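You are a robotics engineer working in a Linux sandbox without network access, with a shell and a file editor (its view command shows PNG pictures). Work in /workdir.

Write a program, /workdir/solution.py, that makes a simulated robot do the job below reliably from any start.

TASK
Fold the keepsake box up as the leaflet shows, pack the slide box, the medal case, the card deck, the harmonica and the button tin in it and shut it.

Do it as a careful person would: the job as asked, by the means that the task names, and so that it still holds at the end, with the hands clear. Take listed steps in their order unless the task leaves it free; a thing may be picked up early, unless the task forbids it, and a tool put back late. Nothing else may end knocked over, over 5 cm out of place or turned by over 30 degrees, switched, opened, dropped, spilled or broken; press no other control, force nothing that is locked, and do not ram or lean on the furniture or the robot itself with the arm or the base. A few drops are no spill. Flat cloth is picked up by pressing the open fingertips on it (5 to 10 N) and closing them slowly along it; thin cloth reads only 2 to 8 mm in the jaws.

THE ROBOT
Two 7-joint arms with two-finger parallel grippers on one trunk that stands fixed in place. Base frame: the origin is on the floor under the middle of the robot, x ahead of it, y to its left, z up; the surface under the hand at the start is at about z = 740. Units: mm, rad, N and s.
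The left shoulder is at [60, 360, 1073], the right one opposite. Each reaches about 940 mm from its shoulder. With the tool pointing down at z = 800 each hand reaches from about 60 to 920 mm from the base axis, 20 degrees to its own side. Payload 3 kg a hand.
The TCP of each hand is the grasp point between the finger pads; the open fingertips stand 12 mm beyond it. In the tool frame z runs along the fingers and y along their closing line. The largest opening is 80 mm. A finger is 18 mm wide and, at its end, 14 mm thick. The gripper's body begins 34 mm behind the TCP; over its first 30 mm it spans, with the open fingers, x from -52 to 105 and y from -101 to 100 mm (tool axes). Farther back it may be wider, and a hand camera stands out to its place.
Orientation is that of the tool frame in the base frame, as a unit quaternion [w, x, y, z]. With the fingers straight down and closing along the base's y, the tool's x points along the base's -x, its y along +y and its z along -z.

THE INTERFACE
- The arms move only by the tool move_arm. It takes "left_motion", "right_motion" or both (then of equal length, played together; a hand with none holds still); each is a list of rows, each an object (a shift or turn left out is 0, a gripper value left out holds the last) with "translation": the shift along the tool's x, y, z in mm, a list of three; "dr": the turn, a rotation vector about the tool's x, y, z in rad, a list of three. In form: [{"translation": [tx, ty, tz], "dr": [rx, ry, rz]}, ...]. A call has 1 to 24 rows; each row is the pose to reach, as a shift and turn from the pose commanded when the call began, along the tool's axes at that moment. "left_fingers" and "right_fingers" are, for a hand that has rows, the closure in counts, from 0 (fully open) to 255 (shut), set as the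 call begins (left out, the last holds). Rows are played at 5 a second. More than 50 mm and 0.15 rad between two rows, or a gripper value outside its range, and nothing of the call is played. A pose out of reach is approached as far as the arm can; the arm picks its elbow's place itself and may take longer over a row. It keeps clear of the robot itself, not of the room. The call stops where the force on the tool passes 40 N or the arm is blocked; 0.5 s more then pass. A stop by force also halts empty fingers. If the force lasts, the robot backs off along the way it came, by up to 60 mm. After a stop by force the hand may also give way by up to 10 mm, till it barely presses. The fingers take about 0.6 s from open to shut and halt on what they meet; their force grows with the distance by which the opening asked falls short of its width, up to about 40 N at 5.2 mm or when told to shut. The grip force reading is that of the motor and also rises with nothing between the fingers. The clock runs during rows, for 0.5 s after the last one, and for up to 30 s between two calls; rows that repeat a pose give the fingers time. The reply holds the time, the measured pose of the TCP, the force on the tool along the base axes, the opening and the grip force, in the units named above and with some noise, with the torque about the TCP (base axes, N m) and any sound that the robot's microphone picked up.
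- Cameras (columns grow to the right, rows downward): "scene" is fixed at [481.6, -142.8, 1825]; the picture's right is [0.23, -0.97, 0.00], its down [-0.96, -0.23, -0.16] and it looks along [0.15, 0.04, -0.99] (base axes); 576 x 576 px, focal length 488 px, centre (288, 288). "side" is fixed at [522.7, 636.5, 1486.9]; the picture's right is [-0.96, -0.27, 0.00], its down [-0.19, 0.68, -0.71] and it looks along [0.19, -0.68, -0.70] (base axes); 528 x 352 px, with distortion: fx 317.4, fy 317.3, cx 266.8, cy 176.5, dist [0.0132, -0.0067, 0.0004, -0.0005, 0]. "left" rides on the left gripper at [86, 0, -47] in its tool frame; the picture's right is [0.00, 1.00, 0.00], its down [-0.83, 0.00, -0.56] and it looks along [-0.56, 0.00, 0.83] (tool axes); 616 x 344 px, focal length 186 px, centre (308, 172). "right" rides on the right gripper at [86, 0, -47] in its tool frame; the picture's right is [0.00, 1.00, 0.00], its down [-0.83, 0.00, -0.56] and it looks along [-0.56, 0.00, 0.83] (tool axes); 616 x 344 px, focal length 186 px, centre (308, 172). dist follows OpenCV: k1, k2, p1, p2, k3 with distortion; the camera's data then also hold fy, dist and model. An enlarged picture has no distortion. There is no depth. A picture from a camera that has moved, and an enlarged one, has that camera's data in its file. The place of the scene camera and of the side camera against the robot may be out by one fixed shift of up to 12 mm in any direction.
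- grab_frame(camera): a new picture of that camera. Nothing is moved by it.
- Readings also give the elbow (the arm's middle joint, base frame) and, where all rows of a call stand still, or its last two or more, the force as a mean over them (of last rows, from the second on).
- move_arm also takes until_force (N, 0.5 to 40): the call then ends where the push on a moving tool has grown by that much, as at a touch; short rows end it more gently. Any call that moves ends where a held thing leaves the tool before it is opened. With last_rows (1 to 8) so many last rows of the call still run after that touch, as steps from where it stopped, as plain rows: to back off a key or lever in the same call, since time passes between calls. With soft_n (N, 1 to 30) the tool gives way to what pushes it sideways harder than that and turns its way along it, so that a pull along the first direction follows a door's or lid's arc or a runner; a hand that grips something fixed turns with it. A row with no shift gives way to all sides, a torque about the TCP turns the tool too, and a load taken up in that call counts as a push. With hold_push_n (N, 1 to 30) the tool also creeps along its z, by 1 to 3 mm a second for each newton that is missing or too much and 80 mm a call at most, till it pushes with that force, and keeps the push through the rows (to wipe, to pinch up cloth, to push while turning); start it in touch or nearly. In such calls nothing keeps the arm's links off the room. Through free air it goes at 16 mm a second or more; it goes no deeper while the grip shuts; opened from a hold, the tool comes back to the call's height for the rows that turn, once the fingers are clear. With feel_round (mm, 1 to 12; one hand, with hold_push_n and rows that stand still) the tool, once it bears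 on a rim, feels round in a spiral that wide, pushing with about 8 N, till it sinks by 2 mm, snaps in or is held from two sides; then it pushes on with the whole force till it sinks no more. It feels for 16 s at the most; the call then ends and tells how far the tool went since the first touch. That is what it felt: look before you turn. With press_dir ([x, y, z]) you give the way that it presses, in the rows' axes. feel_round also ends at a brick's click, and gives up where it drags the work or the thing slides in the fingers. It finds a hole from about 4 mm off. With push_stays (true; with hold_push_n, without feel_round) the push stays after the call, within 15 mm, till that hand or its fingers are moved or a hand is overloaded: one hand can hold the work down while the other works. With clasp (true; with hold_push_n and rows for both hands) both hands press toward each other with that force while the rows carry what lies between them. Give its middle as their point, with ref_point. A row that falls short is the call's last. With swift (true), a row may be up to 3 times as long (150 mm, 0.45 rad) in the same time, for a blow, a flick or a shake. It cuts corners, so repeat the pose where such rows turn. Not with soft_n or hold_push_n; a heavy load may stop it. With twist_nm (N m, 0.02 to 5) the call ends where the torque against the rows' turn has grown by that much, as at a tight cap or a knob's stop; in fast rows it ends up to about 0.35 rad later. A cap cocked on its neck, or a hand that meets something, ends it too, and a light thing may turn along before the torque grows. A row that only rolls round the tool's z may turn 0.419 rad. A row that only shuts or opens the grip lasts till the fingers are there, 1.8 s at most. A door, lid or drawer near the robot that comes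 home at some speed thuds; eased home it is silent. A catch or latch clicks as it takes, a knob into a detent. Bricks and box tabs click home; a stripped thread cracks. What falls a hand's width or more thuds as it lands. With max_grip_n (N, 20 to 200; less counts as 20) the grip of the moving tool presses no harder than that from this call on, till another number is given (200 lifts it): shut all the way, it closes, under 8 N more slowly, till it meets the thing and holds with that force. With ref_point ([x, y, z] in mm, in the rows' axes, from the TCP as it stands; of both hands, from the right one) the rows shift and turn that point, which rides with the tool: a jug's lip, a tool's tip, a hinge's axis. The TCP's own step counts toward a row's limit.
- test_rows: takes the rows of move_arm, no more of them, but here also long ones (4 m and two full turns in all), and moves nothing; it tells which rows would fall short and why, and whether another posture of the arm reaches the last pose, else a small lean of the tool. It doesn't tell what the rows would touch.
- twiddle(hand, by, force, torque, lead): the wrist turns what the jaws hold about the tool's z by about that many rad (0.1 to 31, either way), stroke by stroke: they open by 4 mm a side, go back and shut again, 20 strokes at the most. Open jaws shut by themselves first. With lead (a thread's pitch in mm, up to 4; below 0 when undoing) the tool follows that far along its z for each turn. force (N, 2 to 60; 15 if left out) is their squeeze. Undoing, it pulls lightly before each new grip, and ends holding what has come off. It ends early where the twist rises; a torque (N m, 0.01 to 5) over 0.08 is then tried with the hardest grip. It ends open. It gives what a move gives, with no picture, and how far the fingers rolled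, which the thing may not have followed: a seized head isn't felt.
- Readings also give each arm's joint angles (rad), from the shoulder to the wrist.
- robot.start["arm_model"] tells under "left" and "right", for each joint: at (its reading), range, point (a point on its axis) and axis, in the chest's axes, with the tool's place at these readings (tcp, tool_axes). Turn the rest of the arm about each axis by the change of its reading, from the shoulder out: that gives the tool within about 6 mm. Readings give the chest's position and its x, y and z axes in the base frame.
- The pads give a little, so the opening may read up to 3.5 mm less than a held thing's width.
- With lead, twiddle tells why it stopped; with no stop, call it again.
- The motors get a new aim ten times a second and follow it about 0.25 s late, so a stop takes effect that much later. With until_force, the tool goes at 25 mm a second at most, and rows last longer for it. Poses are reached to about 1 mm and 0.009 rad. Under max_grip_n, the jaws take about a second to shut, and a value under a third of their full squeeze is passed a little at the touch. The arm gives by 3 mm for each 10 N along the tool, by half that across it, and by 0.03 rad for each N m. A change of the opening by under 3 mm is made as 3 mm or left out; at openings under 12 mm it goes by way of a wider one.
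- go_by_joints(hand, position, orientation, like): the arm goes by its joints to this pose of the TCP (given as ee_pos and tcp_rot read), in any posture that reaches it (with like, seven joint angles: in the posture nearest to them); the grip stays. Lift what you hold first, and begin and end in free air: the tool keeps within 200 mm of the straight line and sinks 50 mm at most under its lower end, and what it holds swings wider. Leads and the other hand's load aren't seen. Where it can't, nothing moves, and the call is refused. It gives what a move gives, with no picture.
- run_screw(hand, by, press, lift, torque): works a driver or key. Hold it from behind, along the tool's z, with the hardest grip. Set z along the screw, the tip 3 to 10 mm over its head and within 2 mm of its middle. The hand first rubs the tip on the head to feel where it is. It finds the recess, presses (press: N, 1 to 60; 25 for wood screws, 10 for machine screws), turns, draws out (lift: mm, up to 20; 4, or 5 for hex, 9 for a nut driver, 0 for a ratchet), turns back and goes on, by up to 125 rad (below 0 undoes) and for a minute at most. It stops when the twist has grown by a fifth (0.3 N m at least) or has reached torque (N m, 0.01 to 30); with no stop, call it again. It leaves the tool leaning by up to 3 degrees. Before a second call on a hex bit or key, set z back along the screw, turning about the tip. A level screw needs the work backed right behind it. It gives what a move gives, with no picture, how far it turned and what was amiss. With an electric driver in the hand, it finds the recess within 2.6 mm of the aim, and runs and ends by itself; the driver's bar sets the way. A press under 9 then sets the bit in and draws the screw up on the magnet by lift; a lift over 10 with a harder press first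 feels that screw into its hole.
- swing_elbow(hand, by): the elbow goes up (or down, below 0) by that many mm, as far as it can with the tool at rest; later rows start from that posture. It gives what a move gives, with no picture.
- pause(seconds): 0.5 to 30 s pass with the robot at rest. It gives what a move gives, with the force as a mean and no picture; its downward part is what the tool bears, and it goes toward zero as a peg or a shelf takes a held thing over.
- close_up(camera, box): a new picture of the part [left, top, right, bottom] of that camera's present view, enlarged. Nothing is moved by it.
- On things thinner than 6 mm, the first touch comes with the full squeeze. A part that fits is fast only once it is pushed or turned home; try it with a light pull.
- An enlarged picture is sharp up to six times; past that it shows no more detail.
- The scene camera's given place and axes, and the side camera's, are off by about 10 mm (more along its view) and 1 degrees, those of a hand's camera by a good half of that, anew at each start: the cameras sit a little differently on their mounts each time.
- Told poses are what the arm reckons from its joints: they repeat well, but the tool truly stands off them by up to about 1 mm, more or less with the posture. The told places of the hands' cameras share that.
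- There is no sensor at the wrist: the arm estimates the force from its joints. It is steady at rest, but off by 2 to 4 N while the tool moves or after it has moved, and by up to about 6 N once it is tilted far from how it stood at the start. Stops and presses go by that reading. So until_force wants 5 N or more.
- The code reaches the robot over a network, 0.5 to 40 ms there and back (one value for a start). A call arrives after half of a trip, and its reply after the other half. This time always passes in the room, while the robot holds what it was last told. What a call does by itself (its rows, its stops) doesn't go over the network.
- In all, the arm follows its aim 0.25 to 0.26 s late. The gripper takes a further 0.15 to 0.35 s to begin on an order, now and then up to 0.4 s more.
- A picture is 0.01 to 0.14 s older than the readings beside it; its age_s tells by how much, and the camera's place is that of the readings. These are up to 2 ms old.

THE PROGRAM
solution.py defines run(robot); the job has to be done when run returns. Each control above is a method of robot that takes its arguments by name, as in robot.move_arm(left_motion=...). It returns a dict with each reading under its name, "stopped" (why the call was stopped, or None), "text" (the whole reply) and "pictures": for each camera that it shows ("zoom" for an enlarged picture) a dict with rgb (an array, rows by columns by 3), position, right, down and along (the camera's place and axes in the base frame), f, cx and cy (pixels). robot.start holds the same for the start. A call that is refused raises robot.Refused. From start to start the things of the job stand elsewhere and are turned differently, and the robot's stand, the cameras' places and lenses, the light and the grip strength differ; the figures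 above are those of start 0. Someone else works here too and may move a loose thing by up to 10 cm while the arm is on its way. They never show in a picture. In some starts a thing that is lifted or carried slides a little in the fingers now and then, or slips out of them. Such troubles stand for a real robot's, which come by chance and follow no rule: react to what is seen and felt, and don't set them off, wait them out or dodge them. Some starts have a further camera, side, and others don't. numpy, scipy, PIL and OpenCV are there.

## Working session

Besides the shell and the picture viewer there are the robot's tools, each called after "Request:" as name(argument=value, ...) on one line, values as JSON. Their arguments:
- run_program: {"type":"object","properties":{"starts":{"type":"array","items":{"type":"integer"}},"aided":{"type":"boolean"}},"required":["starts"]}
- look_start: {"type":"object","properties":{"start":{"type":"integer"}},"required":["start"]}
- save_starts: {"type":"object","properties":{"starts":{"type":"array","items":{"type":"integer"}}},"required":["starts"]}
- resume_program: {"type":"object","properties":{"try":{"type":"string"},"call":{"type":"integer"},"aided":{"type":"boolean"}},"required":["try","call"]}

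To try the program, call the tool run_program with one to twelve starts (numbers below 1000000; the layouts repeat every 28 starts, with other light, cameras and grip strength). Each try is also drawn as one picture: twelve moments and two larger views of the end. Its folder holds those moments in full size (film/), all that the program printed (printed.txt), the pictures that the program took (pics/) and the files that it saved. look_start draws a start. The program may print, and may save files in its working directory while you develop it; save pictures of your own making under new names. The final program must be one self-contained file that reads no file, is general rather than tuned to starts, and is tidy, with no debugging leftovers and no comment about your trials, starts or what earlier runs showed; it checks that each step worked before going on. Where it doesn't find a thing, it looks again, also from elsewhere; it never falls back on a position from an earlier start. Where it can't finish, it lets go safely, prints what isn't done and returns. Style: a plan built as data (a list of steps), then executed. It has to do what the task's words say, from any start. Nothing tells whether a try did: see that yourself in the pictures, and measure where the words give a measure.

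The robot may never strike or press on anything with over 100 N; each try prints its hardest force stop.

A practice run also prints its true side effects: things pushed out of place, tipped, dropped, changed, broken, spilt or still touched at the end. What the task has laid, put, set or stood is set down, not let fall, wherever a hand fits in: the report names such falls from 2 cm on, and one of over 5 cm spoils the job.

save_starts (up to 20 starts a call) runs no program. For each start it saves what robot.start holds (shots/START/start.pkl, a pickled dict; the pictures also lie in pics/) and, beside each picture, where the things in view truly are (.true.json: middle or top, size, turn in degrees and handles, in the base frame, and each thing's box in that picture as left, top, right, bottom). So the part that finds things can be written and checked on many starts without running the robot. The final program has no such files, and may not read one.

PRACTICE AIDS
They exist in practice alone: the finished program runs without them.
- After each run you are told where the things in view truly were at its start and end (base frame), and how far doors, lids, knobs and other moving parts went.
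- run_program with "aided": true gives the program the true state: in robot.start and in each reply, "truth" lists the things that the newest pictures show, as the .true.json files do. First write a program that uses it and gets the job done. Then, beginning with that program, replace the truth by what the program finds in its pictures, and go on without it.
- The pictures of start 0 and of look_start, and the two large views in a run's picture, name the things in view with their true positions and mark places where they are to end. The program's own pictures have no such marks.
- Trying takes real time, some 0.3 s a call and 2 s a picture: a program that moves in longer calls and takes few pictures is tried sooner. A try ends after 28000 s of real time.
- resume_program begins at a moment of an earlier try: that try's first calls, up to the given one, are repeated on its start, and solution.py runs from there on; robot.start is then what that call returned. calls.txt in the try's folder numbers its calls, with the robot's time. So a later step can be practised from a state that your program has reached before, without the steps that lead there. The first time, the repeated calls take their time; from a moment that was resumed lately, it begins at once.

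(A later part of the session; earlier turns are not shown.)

```bash
cd /workdir; cat src/g_fold.py
```

```text
def along_front(angle):
    """The direction, as (y, z), of a front panel that has been raised by angle."""
    return unit(180 - angle)


class Job(Bench):
    """The steps of the leaflet, and the packing."""

    def raise_panel(self, name, aim, least):
        """Fold a panel up till it stays at about aim, and at least at least."""
        hand = self.hand_for(self.blank.point(*PANELS[name].hinge))

        def poses():
            crease = Crease(self.blank, name, hand)
            return [crease.above(-170, 82), crease.above(-5, 72)]

        goal, swept = aim / SET, None
        for _ in range(14):
            self.arms.park(OTHER[hand])
            self.look(hand, poses, {name: (-4, 124)}, gap=80)
            crease = Crease(self.blank, name, hand)
            if crease.angle > least:
                return
            if swept == goal:
                goal = min(goal + (aim - crease.angle) / SET, 178)
            if name != 'near side' and self.off_place() > (25 if reach(hand, crease.origin) < REACH - 15 else 12):
                self.settle()
                swept = None
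                continue
            pinch = Pinch(self.arms, hand, crease, self.gain[hand])
            try:
                swept = pinch.sweep(goal) if crease.length * unit(crease.angle)[1] > 23 else pinch.climb()
            except Stopped:
                swept = None
            pinch.leave()
        raise GiveUp(f'the {name} does not stay up')

    def crease_sides(self):
        """Press both side walls far over, so that they stay upright."""
        self.settle(leeway=20)
        self.arms.park('right')
        self.hold_down('left', 0, 240)
        for name in ('far side', 'near side'):
            def poses():
                crease = Crease(self.blank, name, 'right')
                return [crease.above(-150, 90), crease.above(0, 85)]

            ears = [name.replace('side', end + ' ear') for end in ('front', 'back')]
            self.look('right', poses, {name: (40, 124)}, gap=0)
            for goal in (160, 164, 168):
                if self.blank[name] < 90:
                    self.press_over('right', Crease(self.blank, name, 'right'), goal)
                    self.blank[ears[0]] = self.blank[ears[1]] = -42
                    self.look('right', poses, {name: (40, 124), ears[1]: (-56, 4)})
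            if self.blank[name] < 84:
                raise GiveUp(f'the {name} leans out')
        self.release()

    def press_over(self, hand, crease, goal, most=31):
        """Push a standing wall inward with shut fingers, then press on its edge till it is at goal."""
        arms = self.arms

        def pose(angle, radius, off=0.0):
            out, height = radius * unit(angle) + (HALF_CARD + off) * unit(angle - 90)
            return crease.pose(crease.point(out, HALF_CARD + height), 0, 0)

        start = pose(crease.angle, 43, 11)
        arms.move(hand, [raised(start, 45), start])
        zero = arms.force(hand)
        arms.move(hand, [pose(90, 43), pose(105, 43), pose(120, 46), pose(130, 52), pose(135, 56)], step=8)
        for _ in range(14):
            height = arms.pose(hand)[0][2] - TIP - TABLE - 2.8
            angle = 180 - np.degrees(np.arcsin(np.clip(height / crease.length, 0, 1)))
            if angle > goal:
                break
            shift = arms.trim(hand, zero + most * UP, 3.5)
            lead = (crease.point(crease.length * unit(angle + 3)[0] + FINGER - 5, 0) - arms.pose(hand)[0]) @ crease.out
            arms.move(hand, [(arms.aim[hand][0] + shift + (np.clip(lead, -3, 3) - shift @ crease.out) * crease.out,
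                              crease.level)] * 3)
        arms.pause(4)
        arms.move(hand, [pose(150, 47), pose(135, 43), pose(120, 43), pose(105, 43), pose(90, 43, 3)], step=6)
        arms.rise(hand, 45)

    def fold_ears(self, end, aim):
        """Swing the two ears of one end in, while the other hand keeps the blank down."""
        hand, sign = ('left', 1) if end == 'back' else ('right', -1)
        self.settle(leeway=20)
        self.arms.park(hand)
        self.hold_down(OTHER[hand], 0, -135 if end == 'back' else 220)
        for side, across in (('far', 1), ('near', -1)):
            name = f'{side} {end} ear'

            def pose(angle, off=0.0):
                rotation = self.blank.axes @ rx(-20 * sign) @ DOWN
                along, normal = unit(angle - 90), unit(angle)
                spot = (42 if angle > 0 else 30) * along - (HALF_CARD + off) * normal
                spot[0] -= HALF_FINGER * np.clip(5 * normal[0], -1, 1)
                if angle < 0:
                    spot[0] = 59.8 * along[0] - HALF_CARD - HALF_FINGER - off
                point = self.blank.point(across * (101.6 - spot[0]), sign * (103.2 - spot[1]), 20)
                return tip_pose(point, rotation, y=-sign * FINGER)

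            def poses():
                return [self.hover(across * 90, sign * 110, 110)]

            for attempt in range(4):
                self.look(hand, poses, {name: (-56, 100), f'{side} side': (70, 110)}, gap=0)
                if self.blank[name] > 45:
                    break
                if attempt == 3:
                    raise GiveUp(f'the {name} does not stay in')
                first = min(self.blank[name] - 6, -10)
                self.arms.move(hand, [raised(pose(first, 6), 60), pose(first, 6)])
                goal = aim / SET
                path = (first / 2, 1, 10, 20, 30, 45, 60, 75, 90, 105, 120, 135, goal)
                self.arms.move(hand, [pose(angle) for angle in path], step=7)
                self.arms.pause(4)
                self.arms.move(hand, [pose(angle) for angle in (130, 110, 90, 75)], step=8)
                self.arms.rise(hand, 60)
                self.blank[name] = aim
            self.blank[name] = aim
        self.arms.park(hand)
        self.release()

    def look_at_front(self):
        spans = {'front wall': (-2, 94), 'inner wall': (0, 110)}
        self.look('right', lambda: [self.hover(0, -240, 100), self.hover(0, -140, 130)], spans, gap=50)

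    def raise_front(self):
        """Lift the front wall, with the standing inner wall as its handle."""
        arms, blank = self.arms, self.blank
        self.settle(leeway=20)
        arms.park('right')
        self.hold_down('left', 0, 85, 28)
        for attempt in range(4):
            self.look_at_front()
            if blank['front wall'] > 30:
                return
            low = blank['front wall']
            slope = low + blank['wall top'] + blank['inner wall']

            def pose(angle, out=0.0):
                handle = slope + (102 - slope) * (angle - low) / (88 - low)
                y, z = [-106.5, HALF_CARD] + 57.6 * along_front(angle) + (30 + out) * along_front(handle)
                return blank.point(0, y, z), blank.axes @ rx(90 - handle) @ DOWN

            arms.move('right', [raised(pose(low, 45), 30), pose(low, 45), pose(low)], gap=44)
            arms.grip('right', 0, rows=6, max_grip_n=20)
            if 1 < arms.gap('right') < 6:
                arms.move('right', [pose(angle) for angle in np.linspace(low, 88, 8)], step=4)
                arms.pause(4)
                arms.move('right', [pose(75), pose(62)], step=5)
                blank['front wall'], blank['inner wall'] = 48, 35
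            arms.grip('right', 40, max_grip_n=200)
            arms.rise('right', 60)
        raise GiveUp('the front wall does not stay up')

    def roll_pose(self, wall, roll, radius, lean):
        """The pose and gap at which the inner finger has rolled the inner wall over by roll."""
        slope = wall + roll
        contact = ([0, HALF_CARD] + 51.1 * along_front(wall) + 6.5 * along_front(wall + roll * (0.15 + roll / 514))
                   + radius * along_front(slope) + HALF_CARD * along_front(slope - 90))
        if slope < 180 - lean:
            contact += FINGER * (along_front(slope) - along_front(180 - lean))
        gap = min(52, (contact[0] + HALF_CARD) / unit(lean)[0]) if roll > 70 else 52
        point = self.blank.point(0, contact[0] - 106.5, contact[1])
        return tip_pose(point, self.blank.axes @ rx(lean) @ DOWN, y=gap / 2), gap

    def lock_front(self):
        """Roll the inner wall over the ears, and press its tabs into their slots."""
        arms, blank = self.arms, self.blank
        path = ((50, 45, 30, 32), (70, 46, 30, 32), (86, 48, 30, 32), (88, 62, 28.5, 32), (89, 76, 28, 32),
                (89, 90, 28, 32), (89, 105, 28, 24), (89, 120, 28, 16), (90, 135, 29, 9), (90, 143, 30, 6),
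                (90, 150, 31, 3), (90, 156, 32, 0), (90, 162, 32, 0), (90, 168, 33, 0), (90, 174, 33, 0),
                (90, 180, 33, 0))
        for attempt in range(4):
            if not self.holder:
                self.raise_front()
            pose, gap = self.roll_pose(25, 45, 30, 32)
            arms.move('right', [(pose[0] + blank.axes @ [0, -20, 70], pose[1]), pose], gap)
            zero, clicks = arms.force('right'), arms.clicks
            for stage in path:
                pose, gap = self.roll_pose(*stage)
                arms.move('right', [pose], gap, step=5, swing=3.5)
            self.seat_tabs(zero)
            arms.rise('right', 70)
            blank['front wall'], blank['wall top'], blank['inner wall'] = 89, 87, 93
            self.look('right', lambda: [self.hover(0, -240, 100), self.hover(0, -140, 130)], {'front wall': (30, 94)})
            if blank['front wall'] > 82 and arms.clicks > clicks:
                self.release()
                return
        raise GiveUp('the tabs of the front wall do not catch')

    def seat_tabs(self, zero):
        """Astride the double wall, press its top down with the palm till the tabs click home."""
        arms = self.arms
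        clicks = arms.clicks

        def palm(gap, force, dwell):
            arms.move('right', [self.hover(0, -103.2, 19)] * 4, gap, step=4)
            arms.move('right', [self.hover(0, -103.2, 12)], step=4)
            arms.bear('right', zero + force * UP, limit=3)
            arms.pause(dwell)

        for attempt in range(3):
            palm(13.5, 29, 3)
            palm(10, 30, 1)
            palm(30, 32, 3)
            if arms.clicks > clicks + 1:
                break
        arms.move('right', [self.hover(0, -103.2, 19)], step=4)

    # ---- packing

    def is_packed(self, name):
        corners = self.blank.local(body(name, self.places[name]))
        return bool((abs(corners[:, :2]) < 104).all())

    def pack(self, name):
        """Lay a keepsake in its place in the box."""
        arms, blank = self.arms, self.blank
        x, y, yaw = THINGS[name].spot
        for _ in range(6):
            hand = self.approach(name)
            if not self.take(hand, name):
                continue

            def pose(height=0.0):
                return self.hover(x, y, 12 + height, -yaw * SIDE[hand])

            arms.shift(hand, 15 * UP, step=8)
            self.look(hand, lambda: [pose(60)])
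            if not self.holds(hand, name):
                self.held = None
                self.seek(name)
                continue
            arms.move(hand, [pose(58)])
            if not self.lower(hand, name, pose()):
                raise Stopped(f'the {name} does not go down in the box')
            self.places[name] = np.append(blank.point(x, y)[:2], blank.yaw + yaw)
            if not self.sight(name, [self.view(hand)], lambda spot: self.floor_at(spot) > 0, 3.0):
                self.seek(name)
            if self.is_packed(name):
                self.packed.add(name)
                return
        raise GiveUp(f'the {name} is not in the box')

    # ---- the lid

    def draw_box_along(self):
        """Draw the box by its front wall to where both hands reach the lid."""
        self.work.state[:3] = max(620.0, self.edge + 85), -205.0, 0.0
        self.drag('right', lambda: self.hover(0, -103.2, 38), 9.5, 15)

    def lid_point(self, back, lid, length):
        """The point (y, z) that lies at length along the lid."""
        return [106.5, HALF_CARD] + 51.1 * unit(back) + length * unit(back + lid)

    def backing(self, x, y, z, lean):
        """The left hand's pose for leaning its shut fingers on the box from behind."""
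        return tip_pose(self.blank.point(x, y, z), self.blank.axes @ rx(-lean) @ rz(-90) @ DOWN, x=-HALF_FINGER)

    def raise_lid(self):
        """Stand the back wall and the lid up, with the flap as a handle, and back them with the left hand."""
        arms, blank = self.arms, self.blank
        arms.park('left')
        self.look('right', lambda: [self.hover(-60, 200, 130, 30)], {'flap': (30, 110)}, gap=50)
        low = blank['back wall'] + blank['lid']
        slope = low + blank['flap'] - 75

        def pose(back, out=0.0):
            lean = slope + (50 - slope) * (back - low) / (88 - low)
            y, z = self.lid_point(back, 10 * min(1, (back - low) / 25), 203.5) + (30 + out) * unit(90 + lean)
            return blank.point(-30, y, z), blank.axes @ rx(lean) @ ry(-15) @ DOWN

        arms.move('right', [pose(low, 70), pose(low)])
        arms.grip('right', 0, rows=6, max_grip_n=20)
        if not 1 < arms.gap('right') < 7:
            raise Stopped('the flap is not in the fingers')
        arms.move('right', [pose(back) for back in np.linspace(low, 88, 16)[1:]], step=12)
        arms.move('left', [self.backing(-65, 220, 130, 55)], gap=0)
        arms.move('left', [self.backing(-65, 120, 112, 55), self.backing(-65, 102.5, 112, 55)], step=12)
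        arms.pause(2)
        arms.grip('right', 60, max_grip_n=200)
        arms.move('right', [pose(88, 55)], gap=80)
        blank['back wall'], blank['lid'], blank['flap'] = 87, 10, 45

    def straddle(self, lid, flap, back=45.0, gap=None, lean=None):
        """The right hand's pose and gap with one fingertip on the lid and the other on the flap."""
        on_lid = self.lid_point(88, lid, 203 - back) + HALF_CARD * unit(lid - 2)
        on_flap = self.lid_point(88, lid, 203) + 22 * unit(88 + lid + flap) + HALF_CARD * unit(lid + flap - 2)
        gap = gap or float(np.linalg.norm(on_lid - on_flap))
        lean = heading(on_lid - on_flap) if lean is None else lean
        return tip_pose(self.blank.point(35, *on_lid), self.blank.axes @ rx(lean) @ DOWN, y=gap / 2), gap

    def shut_lid(self):
        """Bring the lid down, tuck its flap in behind the front wall and press it flush."""
        arms, blank = self.arms, self.blank
        start, _ = self.straddle(1, 105, 18, 80, -8)
        arms.move('right', [raised(start, 70)])
        arms.move('right', [start] + [self.straddle(lid, 105, 18 + lid / 5, 80, -8)[0] for lid in (8, 16, 24, 32)], step=12)
        arms.move('left', [self.backing(-65, 122, 112, 55), self.backing(30, 122, 40, 35),
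                           self.backing(30, 109.3, 40, 35)], step=12)
        arms.move('right', [self.straddle(lid, 105, 25, 80, -10)[0] for lid in (40, 48, 56, 62, 68, 73)], step=12)
        for lid, flap in ((73, 15), (73, 35), (73, 55), (73, 75), (73, 92), (74, 112), (78, 110), (81, 106), (83, 101)):
            pose, gap = self.straddle(lid, flap)
            arms.move('right', [pose] * 2, gap, step=10, swing=3.5)
        pose, gap = self.straddle(83, 101, gap=gap + 8)
        arms.move('right', [pose] * 3, gap)
        arms.rise('right', 45)
        arms.move('right', [self.hover(0, -60, 125)], gap=0)
        arms.move('right', [self.hover(0, -60, 85)])
        arms.touch('right', self.hover(0, -60, 53), 14)
        arms.pause(4)
        arms.rise('right', 60)
        arms.shift('left', blank.axes @ [0, 60, 0])
        arms.park('left')
        blank['back wall'], blank['lid'], blank['flap'] = 88, 92, 87
        self.look('right', lambda: [self.hover(-110, 0, 120)], {'lid': (40, 96)})
        if blank['back wall'] + blank['lid'] < 177:
            raise GiveUp('the lid does not stay shut')

    def let_go(self):
        """Put down what is held, open the fingers and take both hands clear."""
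        arms = self.arms
        for hand in HANDS:
            try:
                if self.held and self.held[0] == hand and self.holds(hand, self.held[1]):
                    name = self.held[1]
                    self.put_down(hand, name, self.places[name], clearance=62)
                if arms.gap(hand) > 1:
                    arms.grip(hand, min(80, arms.gap(hand) + 12), max_grip_n=200)
                arms.lift(hand, 130)
            except (Stopped, GiveUp):
                continue
        self.held = self.holder = None

    def stand_clear(self):
        for hand in HANDS:
            self.arms.park(hand)


PLAN = [
    ('find the blank', Job.find_blank),
    ('tune the left camera', Job.tune_camera, 'left'),
    ('tune the right camera', Job.tune_camera, 'right'),
    ('find the keepsakes', Job.survey),
    ('make room', Job.clear_way),
    ('raise the near side wall', Job.raise_panel, 'near side', 73, 62),
    ('draw the blank into reach', Job.settle),
    ('raise the far side wall', Job.raise_panel, 'far side', 73, 62),
    ('crease the side walls upright', Job.crease_sides),
    ('fold the back ears in', Job.fold_ears, 'back', 88),
    ('fold the front ears in', Job.fold_ears, 'front', 85),
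    ('crease the inner wall', Job.raise_panel, 'inner wall', 72, 58),
    ('raise the front wall', Job.raise_front),
    ('roll the inner wall into its slots', Job.lock_front),
    ('raise the far wing', Job.raise_panel, 'far wing', 97, 91),
    ('raise the near wing', Job.raise_panel, 'near wing', 97, 91),
    ('raise the flap', Job.raise_panel, 'flap', 58, 48),
    *[(f'pack the {name}', Job.pack, name) for name in THINGS],
    ('draw the box along', Job.draw_box_along),
    ('raise the back wall and the lid', Job.raise_lid),
    ('shut the lid', Job.shut_lid),
    ('take the hands clear', Job.stand_clear),
]


def carry_out(job, action, arguments, tries=3):
    """Do one step; where a move of it is stopped, let go and begin it anew."""
    for _ in range(tries):
        try:
            return action(job, *arguments)
        except Stopped as stop:
            why = stop
            job.let_go()
    raise GiveUp(why)


def run(robot):
    job = Job(robot)
    for number, (_, action, *arguments) in enumerate(PLAN):
        try:
            carry_out(job, action, arguments)
        except (GiveUp, robot.Refused) as why:
            job.let_go()
            print(f'Gave up: {why}. Not done: ' + '; '.join(step[0] for step in PLAN[number:]))
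            return
    print('The box is folded, packed and shut.')
```

```bash
cd /workdir; cat src/c_vision.py src/d_things.py
```

```text
# ---------------------------------------------------------------------------------- the eyes

NEAR = 20.0                          # what lies nearer to a camera's plane than this is not drawn
CARD_WARMTH, CARD_GREEN = 0.54, 0.07    # the colour of card


class Camera:
    """A hand's camera: how it sits off its told place, and its colour cast."""

    def __init__(self):
        self.mount = np.zeros(6)
        self.cast = np.zeros(2)


class View:
    """A picture of a hand's camera, with its colours as warmth (red over blue) and green."""

    def __init__(self, picture, camera, flip, tool, gap, load=()):
        self.camera = camera
        self.origin = flip @ picture['position']
        self.axes = np.array([picture['right'], picture['down'], picture['along']]) @ flip
        self.f = picture['f']
        self.centre = np.array([picture['cx'], picture['cy']]) - 0.5
        smooth = cv2.GaussianBlur(np.asarray(picture['rgb'], np.float32), (0, 0), 0.7)
        red, green, blue = np.moveaxis(np.log(smooth + 4), 2, 0)
        self.hues = red - blue, green - (red + blue) / 2
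        self.shape = red.shape
        self.free = ~self.hidden(tool, gap, load)
        self.classify()

    def classify(self):
        self.warmth, self.green = (hue - np.float32(cast) for hue, cast in zip(self.hues, self.camera.cast))
        self.card = (self.warmth > 0.3) & (self.green > -0.02) & (self.green < 0.22) & self.free
        self.table = (self.warmth < -0.04) & (self.green > -0.015) & (self.green < 0.14) & self.free
        evidence = np.where(self.card, 1, np.where(self.table, -1, -0.4 * self.free)).astype(np.float32)
        self.evidence = cv2.resize(evidence, None, fx=0.5, fy=0.5, interpolation=cv2.INTER_AREA)

    def balance(self, state):
        """Take the camera's colour cast from the card of the blank."""
        on_blank = (self.draw(faces(state)) > 0) & self.card
        if on_blank.sum() > 500:
            self.camera.cast = np.array([np.median(hue[on_blank]) for hue in self.hues]) - [CARD_WARMTH, CARD_GREEN]
            self.classify()

    def hidden(self, tool, gap, load):
        """The part of the picture that the hand's own fingers, and its load, may hide."""
        parts = [[(x, side * (gap / 2 + y), z) for x in (-14, 14) for y, z in ((-4, 16), (18, 16), (-4, -40), (34, -40))]
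                 for side in (-1, 1)]
        mask = np.zeros(self.shape, np.uint8)
        for corners in parts + [load]:
            self.fill(mask, self.project(tool[0] + np.reshape(corners, (-1, 3)) @ tool[1].T)[0])
        return mask > 0

    def lens(self, mount=None):
        mount = self.camera.mount if mount is None else mount
        axes = Rotation.from_rotvec(mount[3:], degrees=True).as_matrix() @ self.axes
        return self.origin + mount[:3] @ self.axes, axes

    def project(self, points, mount=None):
        """The pixels of points, and whether each lies before the camera."""
        origin, axes = self.lens(mount)
        local = (points - origin) @ axes.T
        return self.centre + self.f * local[..., :2] / np.maximum(local[..., 2:], NEAR), local[..., 2] > NEAR

    def ground(self, pixels, height=0.0):
        """The points at that height over the table which show at pixels."""
        origin, axes = self.lens()
        rays = np.insert((pixels - self.centre) / self.f, 2, 1.0, axis=-1) @ axes
        return origin + rays * (TABLE + height - origin[2]) / np.minimum(rays[..., 2:], -0.05)

    @staticmethod
    def fill(mask, pixels):
        if len(pixels) > 2:
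            cv2.fillConvexPoly(mask, cv2.convexHull(np.int32(np.clip(pixels, -1900, 1900) * 16)), 1, shift=4)

    @staticmethod
    def sample(image, pixels):
        pixels = np.float32(pixels).reshape(len(pixels), -1, 2)
        return cv2.remap(np.float32(image), pixels[..., 0], pixels[..., 1], cv2.INTER_LINEAR)

    def draw(self, points, scale=1.0):
        """The blank's silhouette, from the rim points of its two faces."""
        pixels, seen = self.project(points)
        pixels = (pixels + 0.5) * scale - 0.5
        mask = np.zeros(np.int32(np.multiply(self.shape, scale)), np.uint8)
        for part in RIM_PARTS:
            self.fill(mask, pixels[:, part][seen[:, part]])
        return mask

    def overlap(self, points):
        """How well the silhouette covers what looks like card, and nothing else."""
        return float((self.evidence * self.draw(points, 0.5)).sum())

    def outline(self, state, search):
        """Rim points on the silhouette, each with the edge that the picture shows near it."""
        points = faces(state)
        mask = self.draw(points)
        pixels, seen = self.project(points)
        middle = pixels.mean(axis=0)
        frames = unfold(state)
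        way = self.project(place(frames, RIM_POINT + RIM_WAY, RIM_PANEL))[0] - self.project(points.mean(axis=0))[0]
        normal = way[:, ::-1] * [1, -1] / (np.linalg.norm(way, axis=1, keepdims=True) + 1e-9)
        spread = abs(((pixels[1] - middle) * normal).sum(axis=1, keepdims=True))
        covered = [self.sample(mask, middle + s * (spread + 2.5) * normal)[:, 0] > 0.05 for s in (1, -1)]
        normal[covered[0]] *= -1
        upper = ((pixels[1] - pixels[0]) * normal).sum(axis=1) > 0
        edge = np.where(upper[:, None], pixels[1], pixels[0])
        inside = ((edge > search + 3) & (edge < np.array(self.shape[::-1]) - search - 4)).all(axis=1)
        keep = np.flatnonzero(seen.all(axis=0) & inside & (covered[0] != covered[1]) & ~RIM_CORNER)
        offsets = np.arange(-search - 2, search + 2.1, 0.5)
        line = edge[keep, None] + offsets[:, None] * normal[keep, None]
        if len(keep):
            free = self.sample(self.free, line).min(axis=1) > 0.5
            keep, line = keep[free], line[free]
        if not len(keep):
            return None
        warmth, card = self.sample(self.warmth, line), self.sample(self.card, line)
        level = warmth - (CARD_WARMTH + np.clip(warmth[:, 4:].min(axis=1, keepdims=True), -0.35, 0.15)) / 2
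        crossing = (level[:, 3:-4] > 0) & (level[:, 4:-3] <= 0) & (card[:, :-7] > 0.5) & (card[:, 7:] < 0.5)
        best = np.where(crossing, abs(offsets[3:-4] + 0.25), 99).argmin(axis=1) + 3
        row = np.arange(len(keep))
        a, b = level[row, best], level[row, best + 1]
        offset = offsets[best] + 0.5 * a / np.maximum(a - b, 1e-6)
        found = crossing.any(axis=1)
        local = RIM_POINT[keep] + np.where(upper[keep], HALF_CARD, -HALF_CARD)[:, None] * UP
        return Edges(self, local, RIM_PANEL[keep], normal[keep],
                     (edge[keep] * normal[keep]).sum(axis=1) + np.where(found, offset, 0), found)


class Edges(namedtuple('Edges', 'view points panels normals levels found')):
    def misfit(self, frames, mount=None):
        """By how many pixels the edges seen lie outside the model's."""
        pixels, _ = self.view.project(place(frames, self.points, self.panels), mount)
        return self.levels - (pixels * self.normals).sum(axis=1)


def ascend(score, start, steps, halvings):
    """A nearby maximum of score, by trying each of the steps both ways, then smaller ones."""
    best, top = np.array(start, float), score(start)
    for scale in 0.5 ** np.arange(halvings + 1):
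        for _ in range(12):
            before = top
            for step in steps:
                for sign in (scale, -scale):
                    value = score(best + sign * step)
                    if value > top:
                        best, top = best + sign * step, value
                        break
            if top == before:
                break
    return best, top


def coarse_pose(views, state, step, halvings):
    """Shift and turn the blank till its silhouette covers the card."""
    local = (faces(state) - [state[0], state[1], 0]) @ rz(state[2])

    def score(pose):
        points = local @ rz(pose[2]).T + [pose[0], pose[1], 0]
        return sum(view.overlap(points) for view in views)

    along = unit(state[2])
    steps = [np.array([step, 0, 0]), np.array([0, step, 0]), np.array([0, 0, step / 4]),
             np.array([*(along * step), step / 4])]
    pose, top = ascend(score, state[:3], steps, halvings)
    return np.concatenate([pose, state[3:]]), top


def coarse_angle(views, state, hinge, low, high):
    """The hinge's angle at which the silhouette covers the card best."""
    def bent(angle):
        trial = state.copy()
        trial[INDEX[hinge]] = angle
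        return trial

    def score(angle):
        points = faces(bent(angle))
        return sum(view.overlap(points) for view in views) - 0.05 * abs(angle - state[INDEX[hinge]])

    return bent(max(np.arange(low, high + 1, 4.0), key=score))


def fine_fit(views, state, doubt, camera=None):
    """Fit the state, which is known to within doubt, to the edges; given a camera, its mount too.

    Returns the state and the share of the silhouette that fits.
    """
    size = len(state)
    values = np.concatenate([state, camera.mount if camera else np.zeros(6)])
    prior = np.concatenate([state, np.zeros(6)])
    doubt = np.concatenate([doubt, [6, 6, 6, 1, 1, 1] if camera else np.zeros(6)])
    free = np.flatnonzero(doubt)
    share = 0.0

    def misfit(edges, values):
        frames = unfold(values[:size])
        return np.concatenate([e.misfit(frames, values[size:] if camera else None) for e in edges])

    for search in (7, 5, 3, 3):
        edges = [e for e in (view.outline(values[:size], search) for view in views) if e]
        if not edges:
            return values[:size], 0.0
        found = np.concatenate([e.found for e in edges])
        error = misfit(edges, values)
        slopes = np.stack([error - misfit(edges, values + 0.1 * np.eye(len(values))[i]) for i in free], axis=1) / 0.1
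        change = np.zeros(len(free))
        for scale in (search / 2, search / 4, search / 4):
            weights = found / (1 + ((error - slopes @ change) / scale) ** 2) ** 2
            change = np.linalg.solve((slopes.T * weights) @ slopes + np.diag(doubt[free] ** -2.0),
                                     (slopes.T * weights) @ error + (prior - values)[free] / doubt[free] ** 2)
        values[free] += change
        if camera:
            camera.mount = values[size:].copy()
        share = float((found & (abs(error - slopes @ change) < 1.2)).sum() / max(len(found), 30))
    return values[:size], share


def pose_doubt(shift=30.0, spin=10.0):
    return np.concatenate([[shift, shift, spin], np.zeros(len(HINGES))])


def search_blank(views, state):
    """Look for the blank all over the views, however it is turned."""
    pixels = [np.argwhere(view.card[::4, ::4])[:, ::-1] * 4.0 for view in views]
    points = np.concatenate([view.ground(p) for view, p in zip(views, pixels)])
    points = points[(abs(points[:, 0] - 650) < 300) & (abs(points[:, 1]) < 600)]
    if len(points) < 50:
        return state, 0.0
    trials = []
    for yaw in range(0, 360, 30):
        trial = state.copy()
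        trial[:3] = *(np.median(points, axis=0) - rz(yaw) @ [0, 90, 0])[:2], yaw
        trials.append(coarse_pose(views, trial, 40.0, 1))
    best = sorted(trials, key=lambda trial: -trial[1])[:4]
    state = max((coarse_pose(views, trial[0], 10.0, 1) for trial in best), key=lambda trial: trial[1])[0]
    state[2] = wrap(state[2])
    return fine_fit(views, state, pose_doubt())


# ----------------------------------------------------------------------------- the keepsakes

Thing = namedtuple('Thing', 'length width height spot')     # spot: x, y and yaw in the box
THINGS = {
    'medal case': Thing(70, 44, 20, (43, 42, 90)),
    'harmonica': Thing(100, 27, 19, (-35, 69, 0)),
    'slide box': Thing(75, 54, 21, (38, -39, 90)),
    'card deck': Thing(88, 56, 18, (-39, -35, 0)),
    'button tin': Thing(50, 50, 20, (-41, 24, 90)),
}
COLOURS = {
    'medal case': lambda warmth, green: (warmth < -0.1) & (green + 0.12 * warmth < -0.06),
    'slide box': lambda warmth, green: (warmth > 0.55) & (green > 0.23),
    'card deck': lambda warmth, green: (warmth > 0.45) & (green < -0.17),
    'button tin': lambda warmth, green: (warmth < 0.45) & (green > 0.19),
}


def is_round(name):
    return THINGS[name].length == THINGS[name].width


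def radius(name):
    thing = THINGS[name]
    return thing.width / 2 if is_round(name) else float(np.hypot(thing.length, thing.width)) / 2


def body(name, pose, floor=0.0, margin=0.0):
    """The corners of a keepsake that lies at pose (x, y, yaw), floor above the table."""
    thing = THINGS[name]
    half = np.array([thing.length, thing.width]) / 2 + margin
    if is_round(name):
        ring = [unit(angle) * half for angle in range(0, 360, 20)]
    else:
        ring = [half * signs for signs in ((1, 1), (-1, 1), (-1, -1), (1, -1))]
    corners = np.array([(x, y, z) for z in (0, thing.height) for x, y in ring])
    return corners @ rz(pose[2]).T + [pose[0], pose[1], TABLE + floor]


def footprint(name, pose):
    """Points all over the part of the table that a keepsake covers."""
    thing = THINGS[name]
    grid = np.array([(x, y) for x in np.linspace(-0.5, 0.5, 7) for y in np.linspace(-0.5, 0.5, 5)])
    if is_round(name):
        grid /= np.maximum(1, 2 * np.linalg.norm(grid, axis=1, keepdims=True))
    return grid * [thing.length, thing.width] @ rz(pose[2])[:2, :2].T + pose[:2]


def colour_of(view, name, plain):
    """The pixels that have the keepsake's colour. The harmonica's are those that no other thing has."""
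    if name in COLOURS:
        return COLOURS[name](view.warmth, view.green) & view.free
    for other in COLOURS:
        patches = cv2.morphologyEx(np.uint8(colour_of(view, other, plain)), cv2.MORPH_OPEN, np.ones((4, 4)))
        plain = plain | (cv2.dilate(cv2.morphologyEx(patches, cv2.MORPH_CLOSE, np.ones((11, 11))), np.ones((5, 5))) > 0)
    return ~plain & view.free


def fit_thing(view, name, colour, plain, start, floor):
    """The pose near start at which the keepsake's silhouette covers its colour, and how well."""
    around = view.project(body('button tin', (*start, 0), floor, radius(name) + 10))[0]
    low, high = np.int32(np.clip([around.min(axis=0), around.max(axis=0)], 0, None))
    window = np.s_[low[1]:high[1], low[0]:high[0]]
    colour, plain, free = colour[window], plain[window], view.free[window]
    if not colour.size:
        return None, 0.0
    evidence = np.where(colour, 1, np.where(plain, -1, 0.3 * free)).astype(np.float32)

    def mask(pose, margin=0.0):
        drawn = np.zeros(evidence.shape, np.uint8)
        view.fill(drawn, view.project(body(name, pose, floor, margin))[0] - low)
        return drawn

    def score(pose):
        return float((evidence * mask(pose)).sum())

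    steps, yaws = (np.diag([6.0, 6.0, 0])[:2], [0]) if is_round(name) else (np.diag([6.0, 6.0, 12.0]), [0, 45, 90, 135])
    trials = [ascend(score, np.array([*start, yaw]), steps, 1) for yaw in yaws]
    pose, top = ascend(score, max(trials, key=lambda trial: trial[1])[0], steps / 2, 3)
    ring = (mask(pose, 20) > 0) & (mask(pose, 7) == 0) & free
    area = cv2.contourArea(cv2.convexHull(np.float32(view.project(body(name, pose, floor))[0])))
    if area < 60 or not ring.any():
        return None, 0.0
    return pose, top / area - float(colour[ring].mean()) - float((~plain[ring]).mean())


def find_thing(view, name, state, edge, allowed, floor=0.0):
    """The keepsake's pose in the view, among the places that allowed accepts, and how well it fits."""
    thing = THINGS[name]
    plain = view.table | (view.card & (cv2.dilate(view.draw(faces(state)), np.ones((9, 9))) > 0))
    plain |= view.ground(np.stack(np.indices(view.shape)[::-1], axis=-1))[..., 0] < edge + 3
    colour = colour_of(view, name, plain)
    blobs = cv2.morphologyEx(np.uint8(colour), cv2.MORPH_OPEN, np.ones((2, 2) if name in COLOURS else (4, 4)))
    blobs = cv2.morphologyEx(blobs, cv2.MORPH_CLOSE, np.ones((7, 7) if name in COLOURS else (3, 3)))
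    colour = colour | (blobs > 0)
    starts = []
    for contour in cv2.findContours(blobs, cv2.RETR_LIST, cv2.CHAIN_APPROX_NONE)[0]:
        ground = view.ground(cv2.convexHull(contour)[:, 0].astype(float), floor + thing.height / 2)[:, :2]
        size = cv2.contourArea(np.float32(ground)) / (thing.length * thing.width)
        middle = (ground.min(axis=0) + ground.max(axis=0)) / 2
        if 0.2 < size < 5 and allowed(middle):
            starts.append((abs(np.log(size / 1.5)), middle))
    starts.sort(key=lambda start: start[0])
    fits = [fit_thing(view, name, colour, plain, middle, floor) for _, middle in starts[:5]]
    return max(fits, key=lambda fit: fit[1], default=(None, 0.0))
```

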